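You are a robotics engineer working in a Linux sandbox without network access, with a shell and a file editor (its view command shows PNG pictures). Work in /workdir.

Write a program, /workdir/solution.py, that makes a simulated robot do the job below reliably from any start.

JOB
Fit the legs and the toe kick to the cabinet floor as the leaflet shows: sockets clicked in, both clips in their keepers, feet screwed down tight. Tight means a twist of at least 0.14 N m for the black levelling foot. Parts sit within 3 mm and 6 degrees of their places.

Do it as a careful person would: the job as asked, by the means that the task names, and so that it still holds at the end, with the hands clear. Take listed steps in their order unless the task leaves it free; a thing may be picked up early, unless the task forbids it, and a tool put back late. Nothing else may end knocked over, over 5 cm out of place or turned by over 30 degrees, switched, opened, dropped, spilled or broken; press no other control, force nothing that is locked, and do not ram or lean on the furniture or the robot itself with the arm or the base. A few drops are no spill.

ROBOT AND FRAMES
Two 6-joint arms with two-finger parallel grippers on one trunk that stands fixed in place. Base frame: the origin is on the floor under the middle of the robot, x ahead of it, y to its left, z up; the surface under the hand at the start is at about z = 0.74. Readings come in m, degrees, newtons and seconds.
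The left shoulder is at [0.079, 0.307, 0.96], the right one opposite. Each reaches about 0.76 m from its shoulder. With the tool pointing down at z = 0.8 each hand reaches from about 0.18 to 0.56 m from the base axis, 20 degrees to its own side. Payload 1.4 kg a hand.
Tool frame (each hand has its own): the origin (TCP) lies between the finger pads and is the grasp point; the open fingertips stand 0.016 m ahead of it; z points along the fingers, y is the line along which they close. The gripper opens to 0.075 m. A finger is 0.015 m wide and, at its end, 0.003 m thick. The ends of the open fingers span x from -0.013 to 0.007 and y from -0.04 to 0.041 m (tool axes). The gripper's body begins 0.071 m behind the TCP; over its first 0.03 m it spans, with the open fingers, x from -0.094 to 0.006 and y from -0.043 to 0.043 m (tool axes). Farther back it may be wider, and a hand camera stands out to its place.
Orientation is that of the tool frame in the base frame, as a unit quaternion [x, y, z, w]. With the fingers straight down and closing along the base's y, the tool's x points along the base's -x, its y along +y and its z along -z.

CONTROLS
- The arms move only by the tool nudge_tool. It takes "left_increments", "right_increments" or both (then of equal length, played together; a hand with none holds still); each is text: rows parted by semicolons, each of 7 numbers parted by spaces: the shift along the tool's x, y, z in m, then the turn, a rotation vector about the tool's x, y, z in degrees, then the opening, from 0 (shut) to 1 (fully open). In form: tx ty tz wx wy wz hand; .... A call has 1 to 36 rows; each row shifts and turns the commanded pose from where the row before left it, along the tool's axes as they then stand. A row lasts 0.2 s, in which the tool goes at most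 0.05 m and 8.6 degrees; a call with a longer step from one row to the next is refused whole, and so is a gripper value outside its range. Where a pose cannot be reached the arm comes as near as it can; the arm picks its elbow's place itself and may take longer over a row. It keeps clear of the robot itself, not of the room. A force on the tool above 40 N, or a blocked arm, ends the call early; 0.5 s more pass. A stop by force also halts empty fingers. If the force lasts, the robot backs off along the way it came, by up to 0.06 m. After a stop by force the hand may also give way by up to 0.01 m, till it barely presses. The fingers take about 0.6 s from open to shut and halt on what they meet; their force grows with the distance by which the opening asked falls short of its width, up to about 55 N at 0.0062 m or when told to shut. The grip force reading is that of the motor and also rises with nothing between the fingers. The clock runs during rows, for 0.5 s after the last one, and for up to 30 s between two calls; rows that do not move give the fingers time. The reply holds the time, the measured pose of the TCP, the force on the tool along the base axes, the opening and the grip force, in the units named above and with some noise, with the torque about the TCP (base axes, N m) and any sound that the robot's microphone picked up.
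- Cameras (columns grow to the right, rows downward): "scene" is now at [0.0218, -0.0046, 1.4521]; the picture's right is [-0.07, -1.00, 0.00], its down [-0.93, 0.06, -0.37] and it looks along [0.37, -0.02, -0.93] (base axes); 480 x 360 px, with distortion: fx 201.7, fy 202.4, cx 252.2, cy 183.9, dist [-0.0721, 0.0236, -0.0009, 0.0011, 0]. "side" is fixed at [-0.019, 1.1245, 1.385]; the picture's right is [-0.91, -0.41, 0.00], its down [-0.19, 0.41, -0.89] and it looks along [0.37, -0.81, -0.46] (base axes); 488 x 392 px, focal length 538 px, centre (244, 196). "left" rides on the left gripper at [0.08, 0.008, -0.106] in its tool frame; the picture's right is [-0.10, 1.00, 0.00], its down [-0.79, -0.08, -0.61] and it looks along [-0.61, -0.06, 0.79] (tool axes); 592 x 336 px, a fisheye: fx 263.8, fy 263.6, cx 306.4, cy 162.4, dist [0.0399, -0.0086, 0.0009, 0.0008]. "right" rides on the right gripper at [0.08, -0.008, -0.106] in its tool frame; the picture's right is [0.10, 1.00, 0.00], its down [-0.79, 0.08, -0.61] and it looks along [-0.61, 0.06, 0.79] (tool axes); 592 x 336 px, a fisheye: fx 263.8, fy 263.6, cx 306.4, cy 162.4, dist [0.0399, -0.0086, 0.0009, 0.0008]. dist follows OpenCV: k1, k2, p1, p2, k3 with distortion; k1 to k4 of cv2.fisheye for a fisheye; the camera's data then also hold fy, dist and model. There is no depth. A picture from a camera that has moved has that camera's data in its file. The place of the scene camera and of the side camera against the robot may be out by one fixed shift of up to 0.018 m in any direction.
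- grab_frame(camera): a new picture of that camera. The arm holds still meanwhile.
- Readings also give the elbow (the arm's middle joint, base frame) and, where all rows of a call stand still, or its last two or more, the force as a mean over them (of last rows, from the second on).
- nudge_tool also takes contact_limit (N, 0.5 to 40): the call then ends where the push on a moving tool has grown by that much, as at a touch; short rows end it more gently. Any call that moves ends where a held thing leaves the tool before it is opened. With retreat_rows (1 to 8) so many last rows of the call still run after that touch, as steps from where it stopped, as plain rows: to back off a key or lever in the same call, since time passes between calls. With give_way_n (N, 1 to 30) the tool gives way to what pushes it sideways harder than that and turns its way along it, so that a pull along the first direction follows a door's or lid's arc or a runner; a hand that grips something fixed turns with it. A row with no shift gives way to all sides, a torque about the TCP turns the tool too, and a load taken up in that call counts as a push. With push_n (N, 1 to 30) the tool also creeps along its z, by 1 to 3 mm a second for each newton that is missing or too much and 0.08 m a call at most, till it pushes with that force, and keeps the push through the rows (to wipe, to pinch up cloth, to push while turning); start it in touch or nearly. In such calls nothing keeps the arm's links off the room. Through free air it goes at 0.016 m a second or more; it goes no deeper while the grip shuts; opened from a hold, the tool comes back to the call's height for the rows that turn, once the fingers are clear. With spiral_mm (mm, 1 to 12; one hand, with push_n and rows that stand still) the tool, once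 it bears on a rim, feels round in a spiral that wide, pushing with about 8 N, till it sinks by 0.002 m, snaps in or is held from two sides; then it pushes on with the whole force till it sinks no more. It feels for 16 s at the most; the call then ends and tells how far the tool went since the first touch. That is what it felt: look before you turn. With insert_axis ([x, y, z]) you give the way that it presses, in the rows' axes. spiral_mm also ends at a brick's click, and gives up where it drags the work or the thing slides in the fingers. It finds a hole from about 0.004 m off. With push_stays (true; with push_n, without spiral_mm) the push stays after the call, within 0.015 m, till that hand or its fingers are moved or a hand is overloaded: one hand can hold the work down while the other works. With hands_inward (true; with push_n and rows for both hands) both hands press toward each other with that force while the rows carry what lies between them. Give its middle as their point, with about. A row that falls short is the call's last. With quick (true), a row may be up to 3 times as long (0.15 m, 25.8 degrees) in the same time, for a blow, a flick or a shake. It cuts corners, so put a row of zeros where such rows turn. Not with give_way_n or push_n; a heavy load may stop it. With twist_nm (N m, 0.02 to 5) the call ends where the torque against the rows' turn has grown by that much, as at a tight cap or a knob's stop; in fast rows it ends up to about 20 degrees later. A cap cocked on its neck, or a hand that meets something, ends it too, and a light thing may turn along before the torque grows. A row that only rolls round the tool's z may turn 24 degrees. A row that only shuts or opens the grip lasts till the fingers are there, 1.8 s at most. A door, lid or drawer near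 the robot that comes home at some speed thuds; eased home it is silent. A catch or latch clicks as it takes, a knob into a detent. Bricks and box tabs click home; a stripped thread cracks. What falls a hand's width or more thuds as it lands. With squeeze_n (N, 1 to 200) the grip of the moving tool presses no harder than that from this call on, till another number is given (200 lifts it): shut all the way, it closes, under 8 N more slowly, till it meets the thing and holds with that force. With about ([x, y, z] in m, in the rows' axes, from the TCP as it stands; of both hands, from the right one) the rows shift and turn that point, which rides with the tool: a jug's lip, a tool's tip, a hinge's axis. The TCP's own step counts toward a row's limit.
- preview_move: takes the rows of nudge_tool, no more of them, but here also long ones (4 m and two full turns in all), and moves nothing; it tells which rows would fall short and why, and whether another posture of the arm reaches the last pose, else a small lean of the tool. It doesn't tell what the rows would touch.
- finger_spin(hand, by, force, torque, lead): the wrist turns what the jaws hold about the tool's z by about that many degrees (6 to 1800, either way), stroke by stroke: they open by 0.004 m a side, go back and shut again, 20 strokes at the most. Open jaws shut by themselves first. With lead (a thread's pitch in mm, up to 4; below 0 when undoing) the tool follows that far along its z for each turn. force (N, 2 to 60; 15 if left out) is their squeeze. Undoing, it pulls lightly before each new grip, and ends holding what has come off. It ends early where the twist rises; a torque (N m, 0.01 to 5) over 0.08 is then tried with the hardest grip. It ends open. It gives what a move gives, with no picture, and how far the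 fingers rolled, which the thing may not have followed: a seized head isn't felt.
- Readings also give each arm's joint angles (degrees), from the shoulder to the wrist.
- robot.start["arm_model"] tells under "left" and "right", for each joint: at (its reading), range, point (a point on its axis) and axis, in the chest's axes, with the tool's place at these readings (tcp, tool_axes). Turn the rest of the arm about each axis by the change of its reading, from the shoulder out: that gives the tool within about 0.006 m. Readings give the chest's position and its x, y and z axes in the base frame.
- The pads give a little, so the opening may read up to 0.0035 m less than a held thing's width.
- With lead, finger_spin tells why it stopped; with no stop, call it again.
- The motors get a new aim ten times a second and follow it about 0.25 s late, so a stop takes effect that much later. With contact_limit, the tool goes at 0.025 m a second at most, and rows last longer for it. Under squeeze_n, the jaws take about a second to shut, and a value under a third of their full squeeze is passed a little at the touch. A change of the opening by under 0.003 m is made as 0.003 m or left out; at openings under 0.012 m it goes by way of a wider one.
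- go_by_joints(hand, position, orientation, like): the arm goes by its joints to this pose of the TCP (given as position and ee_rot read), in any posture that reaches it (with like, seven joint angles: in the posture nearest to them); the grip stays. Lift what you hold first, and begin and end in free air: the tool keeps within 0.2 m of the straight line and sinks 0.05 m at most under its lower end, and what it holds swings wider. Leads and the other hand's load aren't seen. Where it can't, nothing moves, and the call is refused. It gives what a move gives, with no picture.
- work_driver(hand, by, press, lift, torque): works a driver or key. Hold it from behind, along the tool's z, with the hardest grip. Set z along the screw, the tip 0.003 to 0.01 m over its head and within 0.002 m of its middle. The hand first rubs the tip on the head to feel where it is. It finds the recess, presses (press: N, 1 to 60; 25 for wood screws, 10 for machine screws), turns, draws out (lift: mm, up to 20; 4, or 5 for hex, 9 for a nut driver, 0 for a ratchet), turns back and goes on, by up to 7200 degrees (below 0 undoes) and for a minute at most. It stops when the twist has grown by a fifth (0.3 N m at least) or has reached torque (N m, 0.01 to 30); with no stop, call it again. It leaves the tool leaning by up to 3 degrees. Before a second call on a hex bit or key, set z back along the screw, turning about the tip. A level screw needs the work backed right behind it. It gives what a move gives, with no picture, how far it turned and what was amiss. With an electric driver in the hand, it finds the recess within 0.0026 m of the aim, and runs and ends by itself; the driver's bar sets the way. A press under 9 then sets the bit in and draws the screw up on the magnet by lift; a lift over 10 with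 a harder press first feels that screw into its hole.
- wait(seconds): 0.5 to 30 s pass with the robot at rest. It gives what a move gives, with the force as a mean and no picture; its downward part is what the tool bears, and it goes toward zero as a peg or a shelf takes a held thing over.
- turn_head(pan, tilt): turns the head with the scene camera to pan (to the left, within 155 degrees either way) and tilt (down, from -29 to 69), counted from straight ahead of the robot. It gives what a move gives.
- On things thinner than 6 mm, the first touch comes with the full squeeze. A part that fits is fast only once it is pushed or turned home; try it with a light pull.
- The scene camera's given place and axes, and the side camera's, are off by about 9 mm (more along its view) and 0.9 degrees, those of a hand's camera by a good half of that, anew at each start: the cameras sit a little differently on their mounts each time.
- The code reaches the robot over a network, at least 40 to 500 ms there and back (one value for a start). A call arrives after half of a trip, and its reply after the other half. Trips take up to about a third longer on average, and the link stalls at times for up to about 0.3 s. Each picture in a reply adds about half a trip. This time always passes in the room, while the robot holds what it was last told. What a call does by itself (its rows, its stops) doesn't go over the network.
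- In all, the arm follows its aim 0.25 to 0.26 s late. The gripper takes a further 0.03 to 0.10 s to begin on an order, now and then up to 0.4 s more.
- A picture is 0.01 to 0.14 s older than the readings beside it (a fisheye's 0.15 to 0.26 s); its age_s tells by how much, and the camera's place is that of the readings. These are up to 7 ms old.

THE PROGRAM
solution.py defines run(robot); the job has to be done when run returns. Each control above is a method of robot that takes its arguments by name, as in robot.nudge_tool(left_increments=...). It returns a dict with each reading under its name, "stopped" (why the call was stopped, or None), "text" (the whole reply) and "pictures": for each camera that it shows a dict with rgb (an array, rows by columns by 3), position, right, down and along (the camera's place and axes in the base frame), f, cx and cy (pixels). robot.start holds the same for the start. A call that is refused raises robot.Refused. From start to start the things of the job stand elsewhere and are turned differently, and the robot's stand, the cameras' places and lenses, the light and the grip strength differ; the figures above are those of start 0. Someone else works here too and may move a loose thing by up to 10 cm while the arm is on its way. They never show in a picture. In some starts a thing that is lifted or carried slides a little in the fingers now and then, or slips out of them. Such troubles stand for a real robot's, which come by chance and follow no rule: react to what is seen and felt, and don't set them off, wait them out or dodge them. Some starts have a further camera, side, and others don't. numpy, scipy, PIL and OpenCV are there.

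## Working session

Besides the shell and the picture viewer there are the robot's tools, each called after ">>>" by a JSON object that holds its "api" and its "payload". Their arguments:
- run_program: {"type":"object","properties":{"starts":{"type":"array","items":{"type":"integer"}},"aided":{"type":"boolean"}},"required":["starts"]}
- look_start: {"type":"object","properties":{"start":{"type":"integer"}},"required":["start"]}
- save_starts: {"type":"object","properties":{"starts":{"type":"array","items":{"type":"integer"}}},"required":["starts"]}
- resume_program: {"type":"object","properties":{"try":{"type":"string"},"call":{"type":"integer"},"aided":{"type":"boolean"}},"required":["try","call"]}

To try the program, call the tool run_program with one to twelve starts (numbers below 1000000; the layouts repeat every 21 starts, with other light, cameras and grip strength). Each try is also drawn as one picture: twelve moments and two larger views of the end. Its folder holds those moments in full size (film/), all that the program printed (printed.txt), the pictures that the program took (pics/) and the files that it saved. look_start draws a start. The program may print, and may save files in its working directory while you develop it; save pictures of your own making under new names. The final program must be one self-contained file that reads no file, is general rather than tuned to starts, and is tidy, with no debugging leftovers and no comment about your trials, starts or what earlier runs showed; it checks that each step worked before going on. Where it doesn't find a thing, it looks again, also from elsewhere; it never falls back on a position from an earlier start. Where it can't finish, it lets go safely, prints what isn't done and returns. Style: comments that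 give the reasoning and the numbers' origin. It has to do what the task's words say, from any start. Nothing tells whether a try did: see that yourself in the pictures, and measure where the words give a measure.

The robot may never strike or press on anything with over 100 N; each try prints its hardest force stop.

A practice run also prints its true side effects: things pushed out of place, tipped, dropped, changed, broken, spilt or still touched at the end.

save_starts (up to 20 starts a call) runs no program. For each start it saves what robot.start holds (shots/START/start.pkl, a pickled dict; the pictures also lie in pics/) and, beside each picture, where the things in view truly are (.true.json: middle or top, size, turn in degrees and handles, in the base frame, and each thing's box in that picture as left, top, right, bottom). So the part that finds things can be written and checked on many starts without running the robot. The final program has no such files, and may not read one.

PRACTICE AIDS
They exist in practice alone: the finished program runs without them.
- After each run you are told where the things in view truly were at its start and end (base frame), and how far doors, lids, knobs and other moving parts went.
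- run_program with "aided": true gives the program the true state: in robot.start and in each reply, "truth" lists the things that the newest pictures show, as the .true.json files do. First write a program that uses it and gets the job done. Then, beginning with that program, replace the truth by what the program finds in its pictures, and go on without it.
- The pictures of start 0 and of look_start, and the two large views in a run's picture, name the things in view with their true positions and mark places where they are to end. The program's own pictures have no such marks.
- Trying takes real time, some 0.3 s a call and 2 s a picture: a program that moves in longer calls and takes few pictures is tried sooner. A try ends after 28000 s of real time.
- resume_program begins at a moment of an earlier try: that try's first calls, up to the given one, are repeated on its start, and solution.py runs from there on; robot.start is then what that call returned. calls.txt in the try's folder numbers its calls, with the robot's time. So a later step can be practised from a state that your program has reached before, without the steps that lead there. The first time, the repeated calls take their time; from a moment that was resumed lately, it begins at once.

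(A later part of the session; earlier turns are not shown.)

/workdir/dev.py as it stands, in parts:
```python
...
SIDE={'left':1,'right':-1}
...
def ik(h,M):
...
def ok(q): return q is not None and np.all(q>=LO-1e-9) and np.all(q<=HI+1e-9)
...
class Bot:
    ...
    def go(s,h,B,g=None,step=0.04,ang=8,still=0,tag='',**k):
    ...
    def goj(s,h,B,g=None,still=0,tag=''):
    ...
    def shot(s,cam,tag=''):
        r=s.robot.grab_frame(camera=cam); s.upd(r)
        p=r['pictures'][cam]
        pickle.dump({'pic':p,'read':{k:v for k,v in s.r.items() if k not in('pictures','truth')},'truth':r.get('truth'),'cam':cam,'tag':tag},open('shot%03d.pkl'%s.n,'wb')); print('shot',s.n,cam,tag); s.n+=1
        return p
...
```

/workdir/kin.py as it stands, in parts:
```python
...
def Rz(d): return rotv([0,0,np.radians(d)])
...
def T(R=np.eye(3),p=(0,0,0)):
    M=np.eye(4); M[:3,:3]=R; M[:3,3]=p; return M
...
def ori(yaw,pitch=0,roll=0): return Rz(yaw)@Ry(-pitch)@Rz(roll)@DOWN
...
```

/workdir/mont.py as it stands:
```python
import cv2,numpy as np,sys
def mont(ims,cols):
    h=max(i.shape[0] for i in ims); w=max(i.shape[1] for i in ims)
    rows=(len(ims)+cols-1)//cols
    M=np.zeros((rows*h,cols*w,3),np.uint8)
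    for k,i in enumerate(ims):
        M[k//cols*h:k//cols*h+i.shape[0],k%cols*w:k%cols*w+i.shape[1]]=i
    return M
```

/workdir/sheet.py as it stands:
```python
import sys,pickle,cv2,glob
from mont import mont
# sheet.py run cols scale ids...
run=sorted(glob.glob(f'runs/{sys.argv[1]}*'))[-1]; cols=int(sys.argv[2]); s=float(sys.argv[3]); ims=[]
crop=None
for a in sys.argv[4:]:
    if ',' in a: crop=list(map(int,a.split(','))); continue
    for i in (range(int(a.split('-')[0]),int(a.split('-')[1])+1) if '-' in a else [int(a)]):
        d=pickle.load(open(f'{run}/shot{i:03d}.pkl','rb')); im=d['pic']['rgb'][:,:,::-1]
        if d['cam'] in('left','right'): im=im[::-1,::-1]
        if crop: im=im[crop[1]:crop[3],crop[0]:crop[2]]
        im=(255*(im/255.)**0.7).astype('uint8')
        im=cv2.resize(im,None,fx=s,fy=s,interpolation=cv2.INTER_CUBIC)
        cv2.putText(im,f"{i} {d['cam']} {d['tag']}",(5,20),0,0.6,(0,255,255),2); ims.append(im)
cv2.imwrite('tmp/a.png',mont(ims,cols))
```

View /workdir/tmp/a.png

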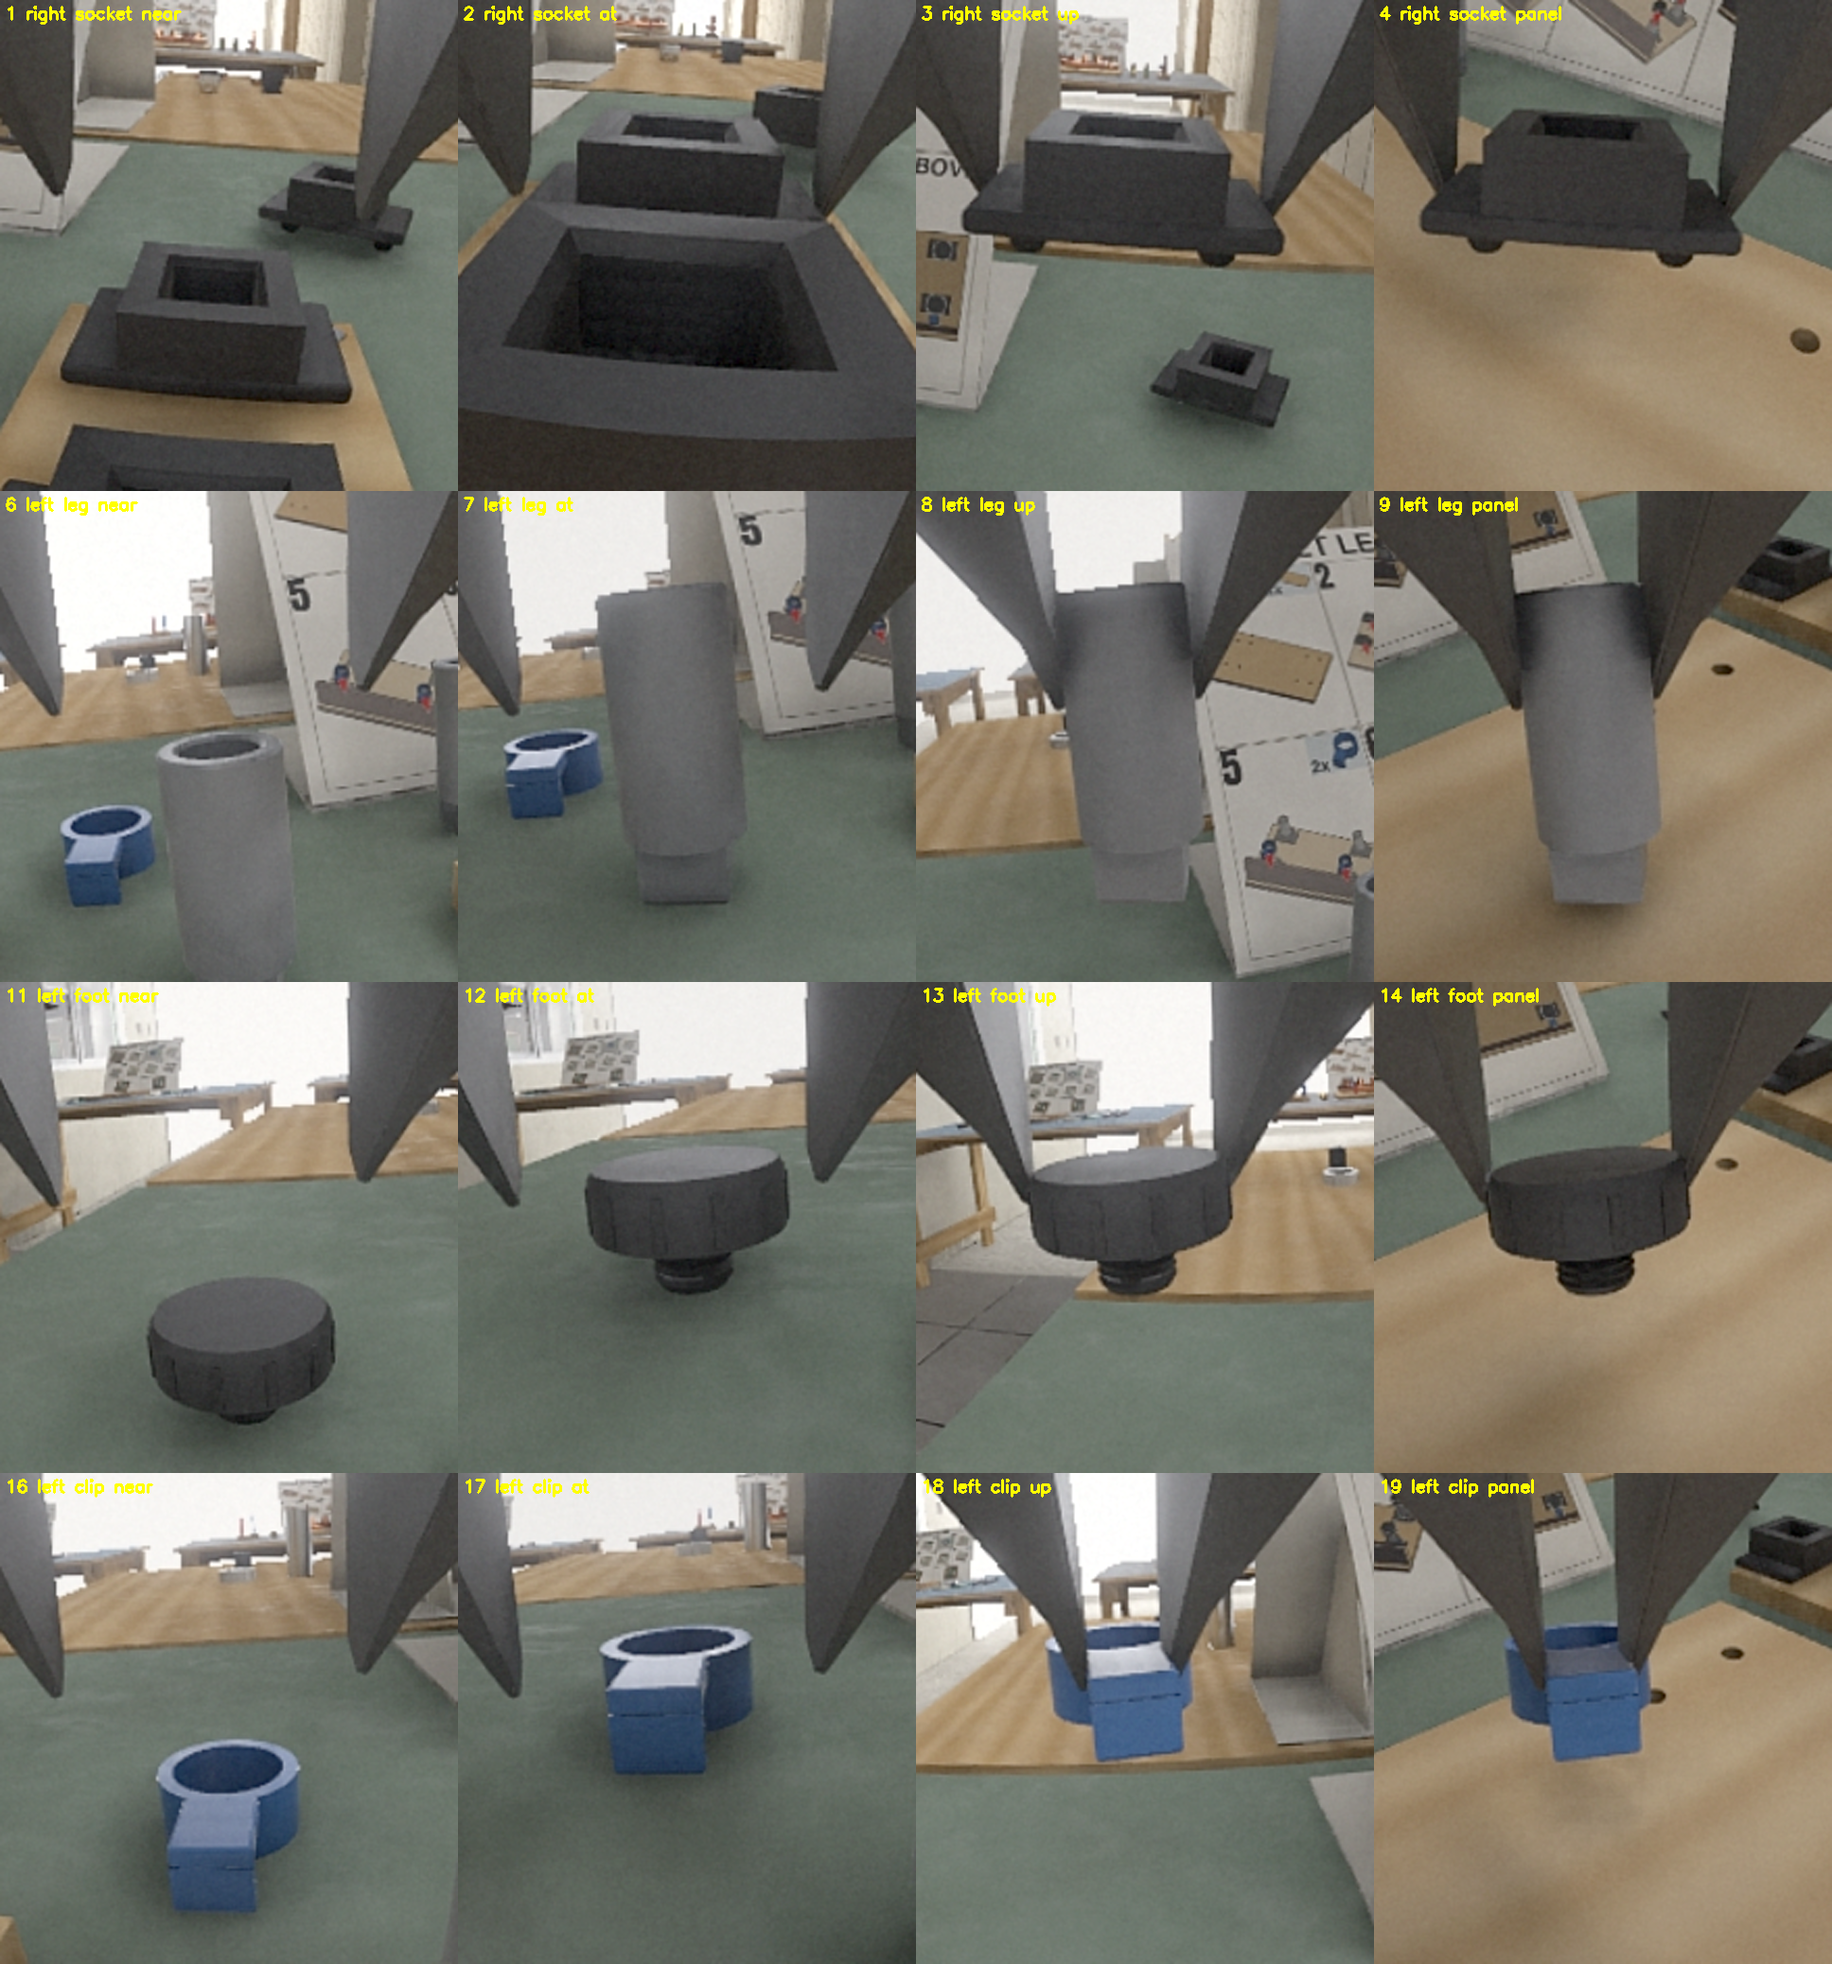

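```bash
cd /workdir; python3 sheet.py 006 2 1.6 20-23 25 26
```

```text
(no output)
```

View /workdir/tmp/a.png

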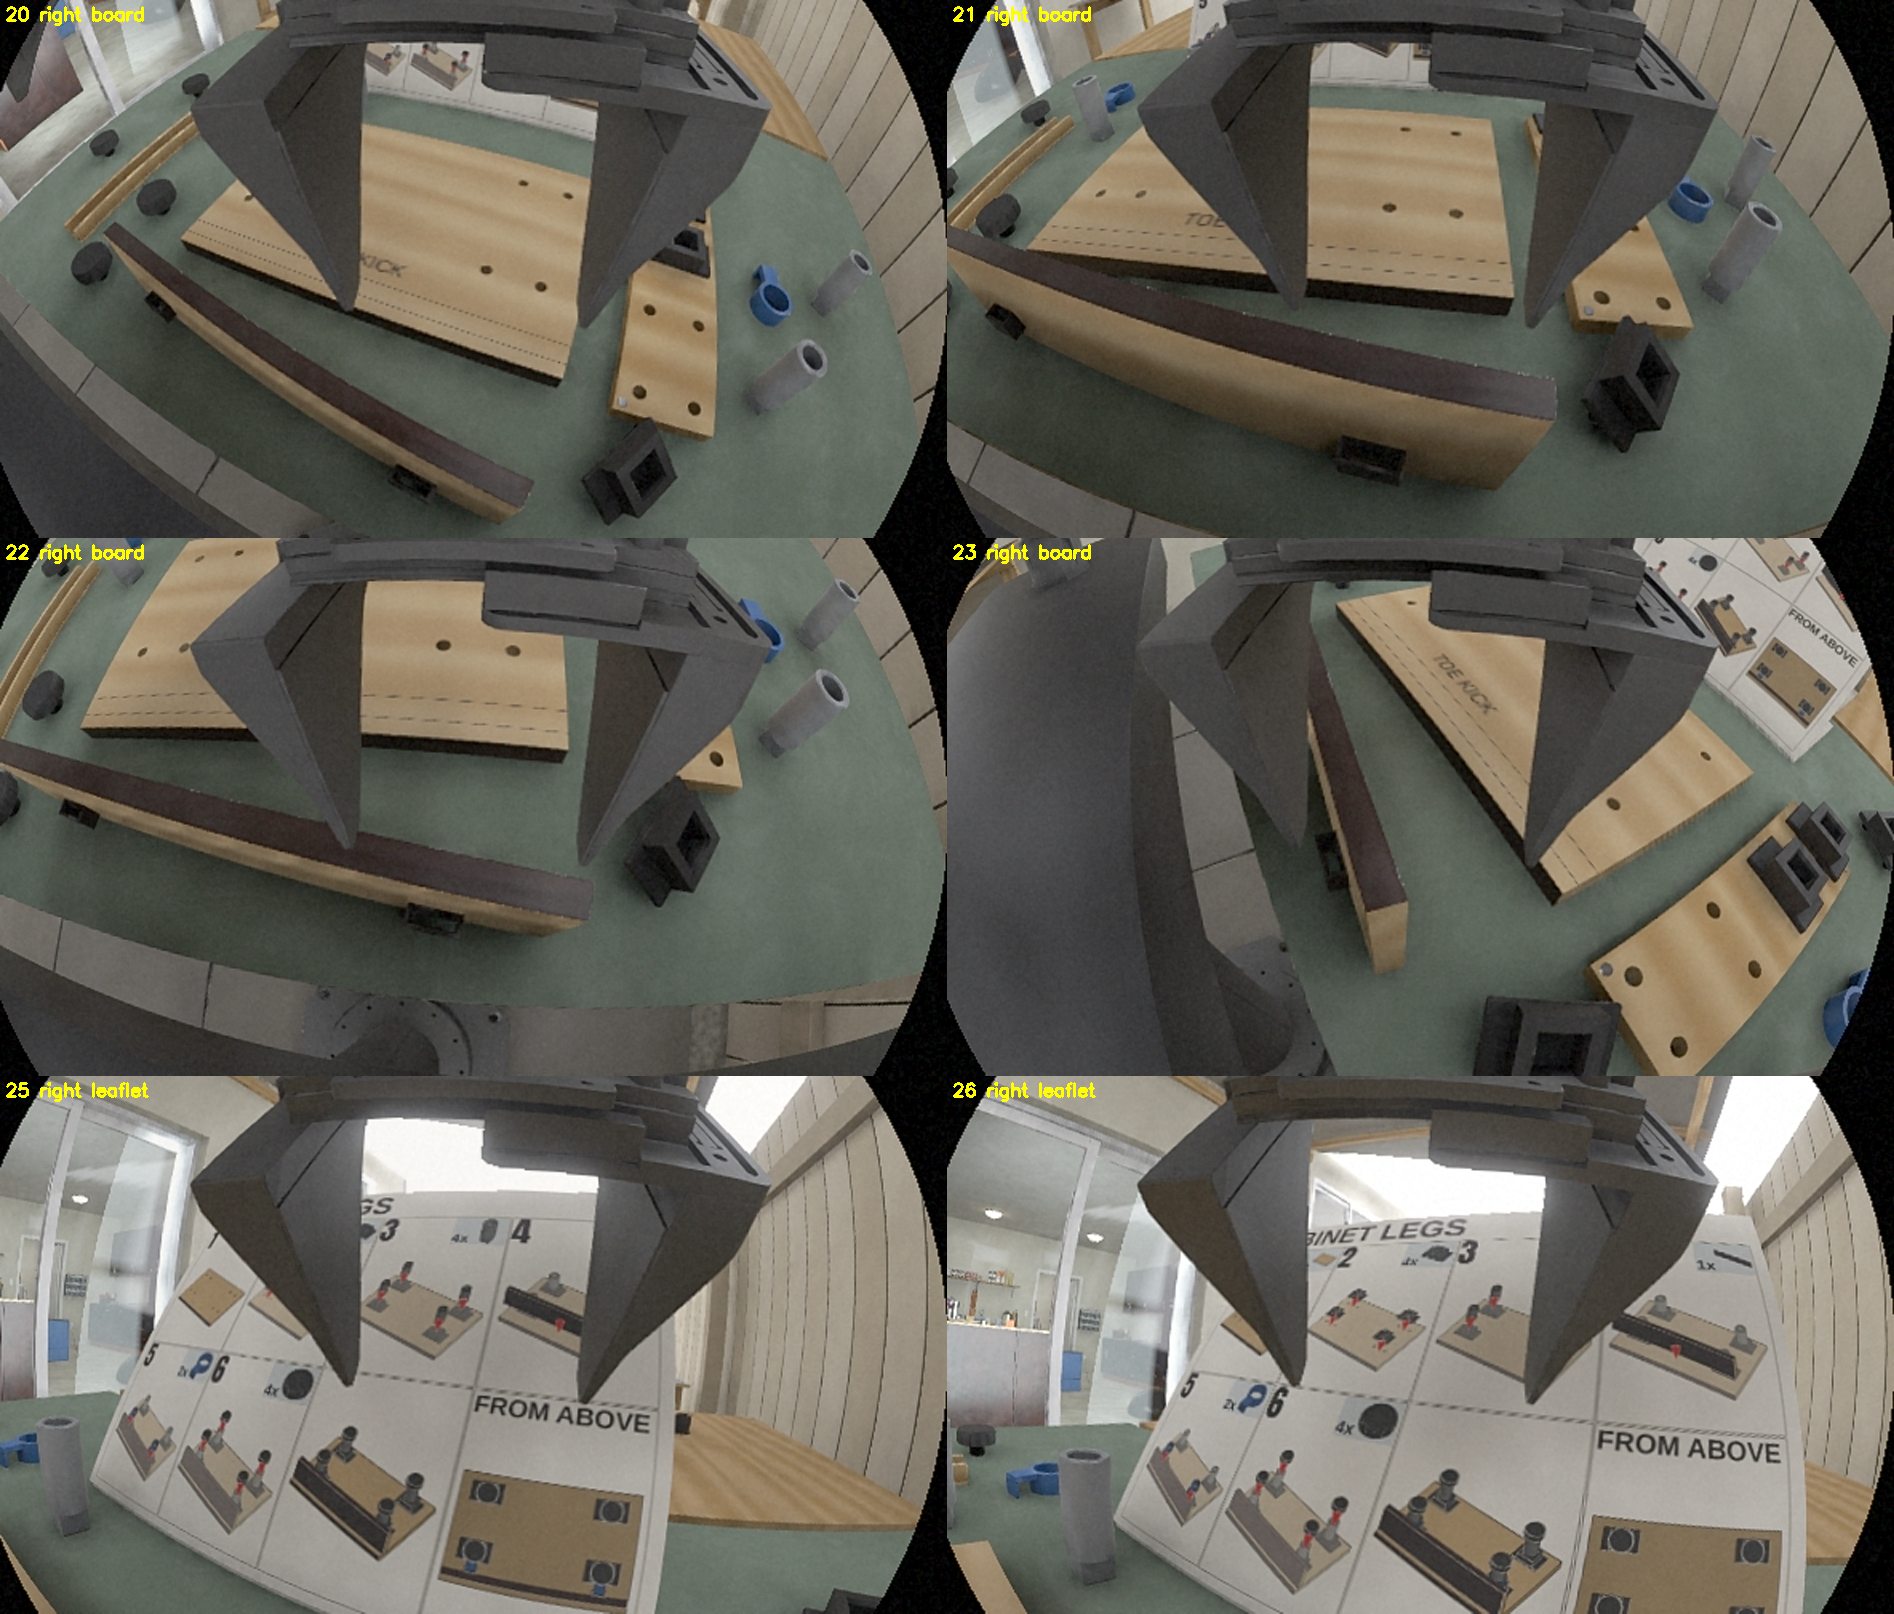

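```bash
cd /workdir; cat > cam.py <<'E'
import numpy as np, cv2, pickle, glob
from kin import *
class Cam:
    def __init__(s,p):
        s.rgb=p['rgb']; s.f=np.array([p['f'],p.get('fy',p['f'])]); s.c=np.array([p['cx'],p['cy']]); s.model=p.get('model'); s.k=np.array(p.get('dist',np.zeros(5)),float)
        u,_,vt=np.linalg.svd(np.c_[p['right'],p['down'],p['along']]); s.M=T(u@vt,p['position'])
    def pix(s,X):
        X=np.asarray(X,float); k=s.k
        if s.model=='fisheye':
            r=np.hypot(X[...,0],X[...,1])+1e-12; t=np.arctan2(r,X[...,2]); t2=t*t
            uv=X[...,:2]*(t*(1+t2*(k[0]+t2*(k[1]+t2*(k[2]+t2*k[3]))))/r)[...,None]
        else:
            x=X[...,0]/X[...,2]; y=X[...,1]/X[...,2]; r2=x*x+y*y; g=1+r2*(k[0]+r2*(k[1]+r2*k[4]))
            uv=np.stack([x*g+2*k[2]*x*y+k[3]*(r2+2*x*x),y*g+k[2]*(r2+2*y*y)+2*k[3]*x*y],-1)
        return uv*s.f+s.c
    def ray(s,uv):
        d=(np.asarray(uv,float)-s.c)/s.f; k=s.k
        if s.model=='fisheye':
            r=np.linalg.norm(d,axis=-1)+1e-12; t=r.copy()
            for _ in range(8): t2=t*t; t=r/(1+t2*(k[0]+t2*(k[1]+t2*(k[2]+t2*k[3]))))
            return np.concatenate([d*(np.sin(t)/r)[...,None],np.cos(t)[...,None]],-1)
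        x=d.copy()
        for _ in range(12):
            X=np.concatenate([x,np.ones(x.shape[:-1]+(1,))],-1); x=x+(d-(s.pix(X)-s.c)/s.f)
        X=np.concatenate([x,np.ones(x.shape[:-1]+(1,))],-1); return X/np.linalg.norm(X,axis=-1,keepdims=True)
    def proj(s,P,M=None):
        M=s.M if M is None else M
        return s.pix((np.asarray(P)-M[:3,3])@M[:3,:3])
    def onz(s,uv,z,M=None):
        M=s.M if M is None else M
        d=s.ray(uv)@M[:3,:3].T; return M[:3,3]+d*((z-M[2,3])/d[...,2])[...,None]
def load(run,i): return pickle.load(open(sorted(glob.glob(f'/workdir/runs/{run}*'))[-1]+f'/shot{i:03d}.pkl','rb'))
def xf(M,P): return np.asarray(P)@M[:3,:3].T+M[:3,3]
def ortho(c,F,x0,x1,y0,y1,res,M=None):
    X,Y=np.meshgrid(np.arange(x0,x1,res),np.arange(y1,y0,-res)); uv=c.proj(xf(F,np.stack([X,Y,0*X],-1)),M).astype(np.float32)
    return cv2.remap(c.rgb,uv[...,0],uv[...,1],cv2.INTER_CUBIC)
E
python3 - <<'E'
from cam import *
from mont import mont
ims=[]
for run,i,F in [('006',20,T(Rz(-90),[0.46,0.04,0.758])),('006',21,T(Rz(-90),[0.46,0.04,0.758])),('006',22,T(Rz(-90),[0.46,0.04,0.758])),('006',23,T(Rz(-90),[0.46,0.04,0.758])),('006',9,T(Rz(-90),[0.46,0.04,0.758])),('004',10,T(Rz(-95),[0.513,-0.071,0.758]))]:
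    c=Cam(load(run,i)['pic']); im=ortho(c,F,-0.22,0.22,-0.15,0.15,0.0007)[:,:,::-1].copy()
    p=lambda x,y:(int((x+0.22)/0.0007),int((0.15-y)/0.0007))
    cv2.rectangle(im,p(-0.19,0.12),p(0.19,-0.12),(0,0,255),1); ims.append(im)
cv2.imwrite('tmp/a.png',mont(ims,3))
E
```

```text
(no output)
```

View /workdir/tmp/a.png

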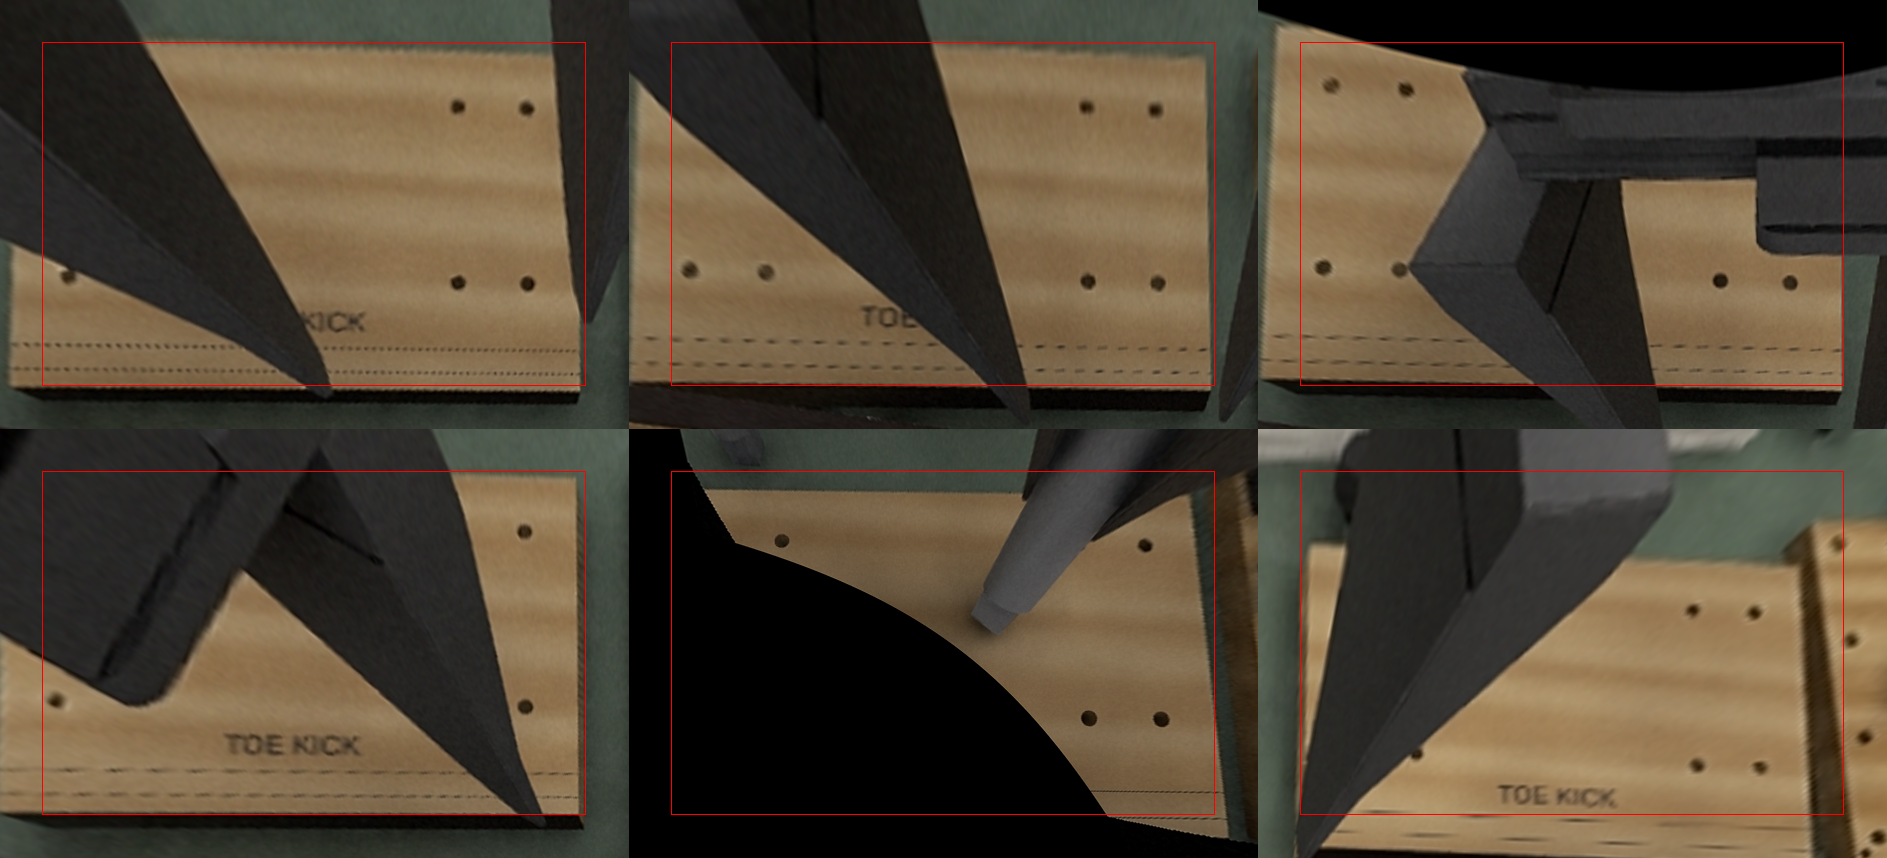

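```bash
cd /workdir; cat > solution.py <<'E'
import sys; sys.path.insert(0,'/workdir')
from dev import *
def run(robot):
    b=Bot(robot)
    def tr(name):
        print('   TRUTH',[t for t in b.truth if name in t['name']])
    rng=np.random.default_rng(int(abs(b.r['left_position'][0])*1e4))
    b.goj('left',T(ori(30,0),[0.25,0.5,0.98])); b.goj('right',T(ori(-30,0),[0.25,-0.5,0.98]))
    robot.turn_head(pan=0,tilt=60); b.shot('scene','survey')
    P=np.array([t for t in b.truth if 'panel' in t['name']][0]['centre'])
    for h in ('left','right'):
        s=SIDE[h]; n=0
        while n<22:
            yaw=-s*rng.uniform(-30,130); pitch=rng.uniform(-5,35); roll=rng.uniform(-15,15)
            R=ori(yaw,pitch,roll); d=R@np.array([-0.45,0,0.89]); z=rng.uniform(0.89,0.98)
            aim=P+[rng.uniform(-0.08,0.03),rng.uniform(-0.1,0.1),0]
            c=aim-d*(z+0.08-0.758)/-d[2]; p=c-R@[0.08,0,-0.106]
            M=T(R,p); q=ik(h,M)
            if not ok(q) or q[3]<25 or p[2]<0.88 or p[0]<0.25 or p[0]>P[0]+0.08 or s*p[1]<-0.05: continue
            b.goj(h,M,still=2); b.shot(h,'cal'); n+=1
        b.goj(h,T(ori(30*s,0),[0.25,0.5*s,0.98]))
    if abs(P[0]-0.46)<0.002:
        h='right'
        b.goj(h,T(ori(45,0),[0.42,-0.05,0.85]),g=0,still=2)
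        for z in (0.79,0.78,0.775,0.77,0.765,0.76,0.755,0.75): b.go(h,T(ori(45,0),[0.42,-0.05,z]),step=0.005,still=3)
        for y in (-0.03,0.0,0.03): b.go(h,T(ori(45,0),[0.42,y,0.75]),step=0.01,still=3); b.shot('scene'); tr('panel')
        b.go(h,T(ori(45,0),[0.42,0.03,0.88]))
        b.goj(h,T(ori(45,0),[0.46,-0.168,0.85]),still=2)
        b.go(h,T(ori(45,0),[0.46,-0.168,0.762]),step=0.01,still=2)
        for y in (-0.15,-0.13,-0.11,-0.09,-0.07): b.go(h,T(ori(45,0),[0.46,y,0.762]),step=0.005,still=2)
        b.go(h,T(ori(45,0),[0.46,-0.1,0.88])); b.shot('scene'); tr('panel')
E
```

```text
(no output)
```

>>> {"api": "run_program", "payload": {"starts": [3,0,14], "aided": true}}

```text
start 3: the program ran to its end; ended at 215 s after 118 calls; force stops 0; side effects: none; picture: runs/007_start3/film.png
truly, at the start (base frame, m): cabinet floor panel middle [0.46, 0.04, 0.749], turned -90.0 degrees; grey cabinet leg middle [0.554, 0.307, 0.779], turned 77.0 degrees; grey cabinet leg middle [0.638, 0.191, 0.779], turned -94.0 degrees; grey cabinet leg middle [0.382, -0.33, 0.779], turned -45.0 degrees; grey cabinet leg middle [0.525, -0.431, 0.779], turned 146.0 degrees; blue toe kick clip middle [0.649, 0.358, 0.75], turned -92.0 degrees; blue toe kick clip middle [0.502, -0.347, 0.75], turned 95.0 degrees; brown toe kick board middle [0.256, 0.048, 0.782], turned 82.0 degrees; black leg socket middle [0.288, -0.215, 0.756], turned 146.0 degrees; black levelling foot middle [0.269, 0.315, 0.755], turned 24.0 degrees; black leg socket middle [0.716, -0.294, 0.756], turned 66.0 degrees; black levelling foot middle [0.437, 0.541, 0.755], turned 172.0 degrees; black leg socket middle [0.51, -0.235, 0.759], turned -90.0 degrees; black levelling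 foot middle [0.62, 0.5, 0.755], turned 180.0 degrees; black leg socket middle [0.59, -0.235, 0.759], turned -90.0 degrees; black levelling foot middle [0.375, 0.312, 0.755], turned -97.0 degrees
truly, at the end (base frame, m): cabinet floor panel middle [0.458, 0.08, 0.749], turned -91.0 degrees; grey cabinet leg middle [0.554, 0.307, 0.779], turned 77.0 degrees; grey cabinet leg middle [0.638, 0.191, 0.779], turned -94.0 degrees; grey cabinet leg middle [0.382, -0.33, 0.779], turned -45.0 degrees; grey cabinet leg middle [0.525, -0.431, 0.779], turned 146.0 degrees; blue toe kick clip middle [0.649, 0.358, 0.75], turned -92.0 degrees; blue toe kick clip middle [0.502, -0.347, 0.75], turned 95.0 degrees; brown toe kick board middle [0.256, 0.048, 0.782], turned 82.0 degrees; black leg socket middle [0.288, -0.215, 0.756], turned 146.0 degrees; black levelling foot middle [0.269, 0.315, 0.755], turned 24.0 degrees; black leg socket middle [0.716, -0.294, 0.756], turned 66.0 degrees; black levelling foot middle [0.437, 0.541, 0.755], turned 172.0 degrees; black leg socket middle [0.51, -0.235, 0.759], turned -90.0 degrees; black levelling foot middle [0.62, 0.5, 0.755], turned 180.0 degrees; black leg socket middle [0.59, -0.235, 0.759], turned -90.0 degrees; black levelling foot middle [0.375, 0.312, 0.755], turned -97.0 degrees
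.0415, 0.7706] err [ -4.5 -41.5  20.6] [-10.1   0.7   2.5] F [0.3, -9.33, 20.42] M [-0.06, -0.09, -0.02] w 0.0 36.3 q [39.6, 67.9, 0.0, 49.1, 69.8, 97.5, -7.4] stop None []
shot 46 scene 
   TRUTH [{'name': 'cabinet floor panel', 'centre': [0.46, 0.04, 0.749], 'size': [0.38, 0.24, 0.018], 'yaw': -90.0, 'tilt': 0, 'foot_top_z': [0.74, 0.758]}]
 right t 197.7 at [0.4134, -0.0164, 0.7713] err [ -6.6 -46.4  21.3] [-11.5   1.2   2.4] F [0.46, -9.0, 17.77] M [-0.17, -0.09, 0.04] w 0.0 36.3 q [42.1, 78.9, 0.0, 27.2, 82.5, 97.9, -4.7] stop None []
shot 47 scene 
   TRUTH [{'name': 'cabinet floor panel', 'centre': [0.46, 0.04, 0.749], 'size': [0.38, 0.24, 0.018], 'yaw': -90.0, 'tilt': 0, 'foot_top_z': [0.74, 0.758]}]
UNREACHABLE [0.42 0.03 0.88] None
 right t 200.3 at [0.4588, -0.1702, 0.8469] err [-1.2 -2.2 -3.1] [-0.5  0.4 -0.7] F [3.48, 1.14, -0.19] M [-0.04, 0.01, -0.01] w 0.0 36.5 q [20.6, 47.6, 0.0, 68.0, 65.1, 90.4, -23.7] stop None []
 right t 203.2 at [0.4606, -0.1689, 0.7643] err [ 0.6 -0.9  2.3] [-0.4 -0.3 -0.6] F [-0.36, -0.64, 1.21] M [-0.03, -0.03, -0.02] w 0.0 37.0 q [20.7, 54.2, 0.0, 75.5, 50.3, 90.4, -23.8] stop None []
 right t 205.1 at [0.4622, -0.1569, 0.764] err [ 2.2 -6.9  2. ] [-1.3 -0.5  0.6] F [-3.58, -4.83, 1.02] M [0.03, 0.01, 0.0] w 0.0 36.5 q [22.5, 55.6, 0.0, 72.9, 51.6, 91.4, -23.1] stop None []
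 right t 207.0 at [0.4606, -0.1496, 0.7669] err [  0.6 -19.6   4.9] [-4.9 -0.2  1.1] F [-3.17, -9.05, 1.2] M [0.01, -0.01, -0.02] w 0.0 36.4 q [24.5, 57.7, 0.0, 68.7, 55.5, 94.5, -21.6] stop None []
 right t 209.2 at [0.4588, -0.1391, 0.7696] err [ -1.2 -29.1   7.6] [-7.1  0.3  1.4] F [-3.55, -11.11, 3.21] M [-0.09, -0.03, -0.02] w 0.0 36.7 q [26.4, 59.7, 0.0, 64.6, 59.1, 96.2, -19.9] stop None []
 right t 211.3 at [0.4563, -0.1249, 0.77] err [ -3.7 -34.9   8. ] [-8.6  0.7  1.5] F [-3.84, -12.28, 3.8] M [-0.12, -0.04, 0.0] w 0.0 36.8 q [28.4, 62.2, 0.0, 60.0, 62.4, 97.2, -17.9] stop None []
 right t 213.2 at [0.455, -0.1082, 0.7707] err [ -5.  -38.2   8.7] [-9.4  0.9  1.7] F [-3.23, -12.5, 4.32] M [-0.16, -0.03, 0.03] w 0.0 36.7 q [30.4, 65.2, 0.0, 54.2, 66.1, 97.7, -15.9] stop None []
 right t 214.7 at [0.4643, -0.098, 0.8748] err [ 4.3  2.  -5.2] [-0.  -0.9 -0.6] F [0.7, 0.9, -0.7] M [0.0, -0.05, -0.06] w 0.0 36.6 q [28.3, 55.9, 0.0, 46.1, 77.2, 90.4, -16.1] stop None []
shot 48 scene 
   TRUTH [{'name': 'cabinet floor panel', 'centre': [0.458, 0.08, 0.749], 'size': [0.38, 0.24, 0.018], 'yaw': -91.0, 'tilt': 0, 'foot_top_z': [0.74, 0.758]}]

start 0: the program ran to its end; ended at 150 s after 94 calls; force stops 0; side effects: none; picture: runs/007_start0/film.png
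truly, at the start (base frame, m): cabinet floor panel middle [0.513, -0.071, 0.749], turned -95.0 degrees; grey cabinet leg middle [0.465, 0.269, 0.779], turned -39.0 degrees; grey cabinet leg middle [0.299, 0.234, 0.779], turned -51.0 degrees; grey cabinet leg middle [0.421, -0.478, 0.779], turned -125.0 degrees; grey cabinet leg middle [0.5, -0.436, 0.779], turned -87.0 degrees; blue toe kick clip middle [0.622, 0.221, 0.75], turned 58.0 degrees; blue toe kick clip middle [0.68, -0.411, 0.75], turned 116.0 degrees; brown toe kick board middle [0.307, -0.008, 0.782], turned -93.0 degrees; black leg socket middle [0.352, -0.387, 0.756], turned -14.0 degrees; black levelling foot middle [0.396, 0.426, 0.755], turned -164.0 degrees; black leg socket middle [0.48, -0.335, 0.759], turned -90.0 degrees; black levelling foot middle [0.53, 0.19, 0.755], turned 26.0 degrees; black leg socket middle [0.52, -0.519, 0.756], turned -37.0 degrees; black levelling foot middle [0.507, 0.416, 0.755], turned 15.0 degrees; black leg socket middle [0.785, -0.345, 0.756], turned 161.0 degrees; black levelling foot middle [0.698, 0.061, 0.755], turned 177.0 degrees
truly, at the end (base frame, m): cabinet floor panel middle [0.513, -0.071, 0.749], turned -95.0 degrees; grey cabinet leg middle [0.465, 0.269, 0.779], turned -39.0 degrees; grey cabinet leg middle [0.299, 0.234, 0.779], turned -51.0 degrees; grey cabinet leg middle [0.421, -0.478, 0.779], turned -125.0 degrees; grey cabinet leg middle [0.5, -0.436, 0.779], turned -87.0 degrees; blue toe kick clip middle [0.622, 0.221, 0.75], turned 58.0 degrees; blue toe kick clip middle [0.68, -0.411, 0.75], turned 116.0 degrees; brown toe kick board middle [0.307, -0.008, 0.782], turned -93.0 degrees; black leg socket middle [0.352, -0.387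, 0.756], turned -14.0 degrees; black levelling foot middle [0.396, 0.426, 0.755], turned -164.0 degrees; black leg socket middle [0.48, -0.335, 0.759], turned -90.0 degrees; black levelling foot middle [0.53, 0.19, 0.755], turned 26.0 degrees; black leg socket middle [0.52, -0.519, 0.756], turned -37.0 degrees; black levelling foot middle [0.507, 0.416, 0.755], turned 15.0 degrees; black leg socket middle [0.785, -0.345, 0.756], turned 161.0 degrees; black levelling foot middle [0.698, 0.061, 0.755], turned 177.0 degrees
r [-1.6 -1.3  1.8] [-0.4  0.1 -0.7] F [0.03, 0.01, 0.8] M [-0.03, 0.05, -0.05] w 0.075 0.1 q [11.6, 29.3, 0.0, 80.9, 65.6, 70.3, -85.5] stop None []
shot 34 right cal
 right t 115.5 at [0.4894, -0.1327, 0.9525] err [0.8 1.6 0.4] [ 0.7 -0.5  0.4] F [-4.9, -2.13, -1.07] M [0.07, -0.04, 0.0] w 0.075 0.2 q [21.6, 46.0, 0.0, 45.2, 84.7, 76.6, -72.6] stop None []
shot 35 right cal
 right t 120.9 at [0.3632, -0.0134, 0.8947] err [-2.3 -2.1 -2.8] [-0.1  0.7  0.6] F [2.59, 2.85, -0.12] M [0.02, 0.04, 0.01] w 0.075 0.0 q [45.5, 29.7, 0.0, 85.7, 54.4, 107.5, 56.1] stop None []
shot 36 right cal
 right t 123.0 at [0.3018, -0.0584, 0.9656] err [ 2.2  0.9 -0.5] [ 0.2 -0.4 -0.7] F [1.87, 2.26, 1.04] M [-0.03, -0.05, -0.02] w 0.075 0.0 q [47.4, 11.1, 0.0, 95.0, 59.9, 100.7, 22.6] stop None []
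shot 37 right cal
 right t 125.5 at [0.3348, -0.0513, 0.9672] err [-0.5  0.7 -0. ] [ 0.3 -0.   0.9] F [-2.32, -2.19, -1.39] M [0.02, 0.02, 0.02] w 0.075 0.1 q [42.5, 17.7, 0.0, 85.8, 68.3, 104.4, 67.7] stop None []
shot 38 right cal
 right t 127.1 at [0.3373, -0.0058, 0.9613] err [ 0.8 -2.8  0.7] [-0.2 -0.4 -0.9] F [-2.07, -1.89, -0.86] M [-0.01, -0.04, -0.05] w 0.075 0.0 q [45.8, 25.7, 0.0, 76.2, 68.9, 100.7, 60.4] stop None []
shot 39 right cal
 right t 133.0 at [0.2807, -0.3629, 0.9663] err [ 0.5 -2.2 -0.6] [-0.6 -0.  -0.8] F [1.28, -0.87, 0.36] M [-0.02, 0.03, -0.04] w 0.075 0.0 q [-27.5, -16.4, 0.0, 122.2, 67.1, 59.6, -86.8] stop None []
shot 40 right cal
 right t 138.2 at [0.3276, -0.057, 0.9032] err [-2.1 -2.1  0.7] [0.  0.5 0.8] F [-1.75, -1.9, -0.83] M [0.04, 0.03, 0.08] w 0.075 0.1 q [44.0, 17.2, 0.0, 101.6, 48.1, 102.4, 34.7] stop None []
shot 41 right cal
 right t 141.3 at [0.4246, 0.0057, 0.9308] err [2.2 0.  1.9] [-0.1 -0.7  0.6] F [-2.06, -1.95, -0.35] M [-0.02, -0.05, 0.03] w 0.075 0.0 q [37.8, 53.2, 0.0, 37.4, 84.1, 96.5, 56.7] stop None []
shot 42 right cal
 right t 144.0 at [0.4304, -0.1246, 0.8783] err [-2.3  0.5 -2.1] [ 0.4  0.7 -0.6] F [2.89, 1.4, -0.38] M [0.02, 0.05, -0.01] w 0.075 0.1 q [25.0, 30.2, 0.0, 88.5, 50.6, 99.4, 43.3] stop None []
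shot 43 right cal
 right t 146.7 at [0.4586, -0.1915, 0.9249] err [ 0.7 -0.7  0.5] [-0.1 -0.5 -0.6] F [-4.79, -1.03, -0.76] M [-0.04, -0.05, -0.03] w 0.075 0.0 q [16.3, 46.7, 0.0, 52.0, 82.9, 90.5, -8.4] stop None []
shot 44 right cal
 right t 149.7 at [0.2477, -0.4992, 0.9785] err [-2.3  0.8 -1.5] [ 0.   0.5 -0.6] F [1.9, -1.6, 1.2] M [0.01, 0.05, 0.0] w 0.075 0.0 q [-44.3, 9.9, 0.0, 94.2, 76.2, 90.3, -13.8] stop None []

start 14: the program ran to its end; ended at 135 s after 94 calls; force stops 0; side effects: none; picture: runs/007_start14/film.png
truly, at the start (base frame, m): cabinet floor panel middle [0.525, 0.102, 0.749], turned 85.0 degrees; grey cabinet leg middle [0.599, 0.424, 0.779], turned -3.0 degrees; grey cabinet leg middle [0.626, 0.346, 0.779], turned -67.0 degrees; grey cabinet leg middle [0.312, -0.148, 0.779], turned 110.0 degrees; grey cabinet leg middle [0.49, -0.349, 0.779], turned 51.0 degrees; blue toe kick clip middle [0.804, 0.373, 0.75], turned 98.0 degrees; blue toe kick clip middle [0.697, -0.261, 0.75], turned 129.0 degrees; brown toe kick board middle [0.319, 0.113, 0.782], turned -84.0 degrees; black leg socket middle [0.406, -0.33, 0.756], turned -36.0 degrees; black levelling foot middle [0.387, 0.352, 0.755], turned 163.0 degrees; black leg socket middle [0.781, -0.167, 0.756], turned -1.0 degrees; black levelling foot middle [0.557, 0.572, 0.755], turned 68.0 degrees; black leg socket middle [0.556, -0.393, 0.756], turned 94.0 degrees; black levelling foot middle [0.532, 0.367, 0.755], turned -141.0 degrees; black leg socket middle [0.595, -0.258, 0.758], turned 94.0 degrees; black levelling foot middle [0.406, 0.578, 0.755], turned 65.0 degrees
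truly, at the end (base frame, m): cabinet floor panel middle [0.525, 0.102, 0.749], turned 85.0 degrees; grey cabinet leg middle [0.599, 0.424, 0.779], turned -3.0 degrees; grey cabinet leg middle [0.626, 0.346, 0.779], turned -67.0 degrees; grey cabinet leg middle [0.312, -0.148, 0.779], turned 110.0 degrees; grey cabinet leg middle [0.49, -0.349, 0.779], turned 51.0 degrees; blue toe kick clip middle [0.804, 0.373, 0.75], turned 98.0 degrees; blue toe kick clip middle [0.697, -0.261, 0.75], turned 129.0 degrees; brown toe kick board middle [0.319, 0.113, 0.782], turned -84.0 degrees; black leg socket middle [0.406, -0.33, 0.756], turned -36.0 degrees; black levelling foot middle [0.387, 0.352, 0.755], turned 163.0 degrees; black leg socket middle [0.781, -0.167, 0.756], turned -1.0 degrees; black levelling foot middle [0.557, 0.572, 0.755], turned 68.0 degrees; black leg socket middle [0.556, -0.393, 0.756], turned 94.0 degrees; black levelling foot middle [0.532, 0.367, 0.755], turned -141.0 degrees; black leg socket middle [0.595, -0.258, 0.758], turned 94.0 degrees; black levelling foot middle [0.406, 0.578, 0.755], turned 65.0 degrees
9038] err [0.2 2.1 1.5] [ 0.8 -0.3  1. ] F [-3.55, -3.23, -1.23] M [0.02, 0.02, 0.09] w 0.0749 0.0 q [39.8, 49.0, 0.0, 51.3, 68.3, 95.3, 26.6] stop None []
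shot 34 right cal
 right t 111.7 at [0.3855, -0.2315, 0.9381] err [-1.5 -1.6 -0.3] [-0.5  0.8 -0.7] F [2.6, 0.0, 0.62] M [-0.04, 0.07, -0.02] w 0.0749 0.1 q [4.2, 7.6, 0.0, 106.5, 55.1, 61.4, -65.3] stop None []
shot 35 right cal
 right t 114.2 at [0.3668, -0.0324, 0.957] err [-2.9 -0.4  1.2] [-0.1  0.3  0.9] F [-1.89, -1.04, -0.93] M [0.0, 0.05, 0.02] w 0.0749 0.1 q [39.0, 14.5, 0.0, 95.1, 44.3, 78.9, -24.0] stop None []
shot 36 right cal
 right t 117.0 at [0.3807, 0.0323, 0.8887] err [0.5 1.6 1.8] [ 0.7 -0.   0.7] F [-2.81, -3.3, -0.86] M [0.04, -0.04, 0.06] w 0.0749 0.2 q [46.7, 37.5, 0.0, 75.0, 51.3, 99.9, 31.6] stop None []
shot 37 right cal
 right t 118.5 at [0.3286, 0.0404, 0.9503] err [ 1.1  1.5 -1.6] [ 0.2 -0.3 -0.6] F [0.07, 0.69, -1.0] M [0.04, 0.02, -0.02] w 0.0749 0.1 q [52.7, 32.0, 0.0, 69.5, 64.5, 100.1, 29.9] stop None []
shot 38 right cal
 right t 120.6 at [0.2784, -0.022, 0.9738] err [-1.8 -0.6 -1. ] [-0.6  0.9  0.6] F [1.54, 1.48, 0.98] M [-0.01, 0.03, 0.07] w 0.0749 0.1 q [57.2, 7.1, 0.0, 99.3, 53.3, 109.3, 31.7] stop None []
shot 39 right cal
 right t 123.0 at [0.3631, -0.0883, 0.972] err [ 2.2 -0.1  0. ] [ 0.1 -0.7 -0.6] F [-1.46, -1.27, -0.97] M [0.03, -0.06, -0.03] w 0.0749 0.0 q [34.9, 12.8, 0.0, 92.0, 55.7, 89.0, -3.7] stop None []
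shot 40 right cal
 right t 124.6 at [0.3949, -0.1069, 0.9293] err [-1.5 -1.9  1.1] [-0.5  0.2 -0.8] F [-0.66, 0.18, 0.98] M [-0.03, 0.04, -0.06] w 0.0749 0.1 q [27.7, 17.9, 0.0, 95.1, 49.2, 77.9, -27.0] stop None []
shot 41 right cal
 right t 127.3 at [0.4619, -0.0119, 0.8917] err [0.8 1.4 2.1] [ 0.9 -0.4  0.6] F [-4.43, -3.2, -1.14] M [0.03, 0.01, 0.02] w 0.0749 0.1 q [34.1, 52.7, 0.0, 47.5, 67.4, 91.9, 25.0] stop None []
shot 42 right cal
 right t 130.2 at [0.2768, -0.0247, 0.9621] err [-2.8 -0.1 -1. ] [ 0.1  1.  -0.3] F [0.68, 1.3, 0.72] M [0.05, 0.08, -0.02] w 0.0749 0.0 q [53.7, 5.3, 0.0, 103.6, 48.2, 98.7, 17.6] stop None []
shot 43 right cal
 right t 131.6 at [0.2617, -0.0786, 0.942] err [ 0.6 -2.4 -1.1] [-1.   0.   0.5] F [0.58, 1.41, 0.55] M [-0.06, -0.04, 0.03] w 0.0749 0.0 q [48.3, -6.8, 0.0, 120.5, 41.8, 96.1, 19.5] stop None []
shot 44 right cal
 right t 135.3 at [0.2508, -0.5019, 0.9802] err [ 0.8 -1.9  0.2] [-1.  -0.3 -0.6] F [-2.2, 2.9, -0.6] M [0.0, -0.02, -0.03] w 0.0749 0.1 q [-44.1, 9.7, 0.0, 93.9, 75.5, 90.5, -13.5] stop None []
```

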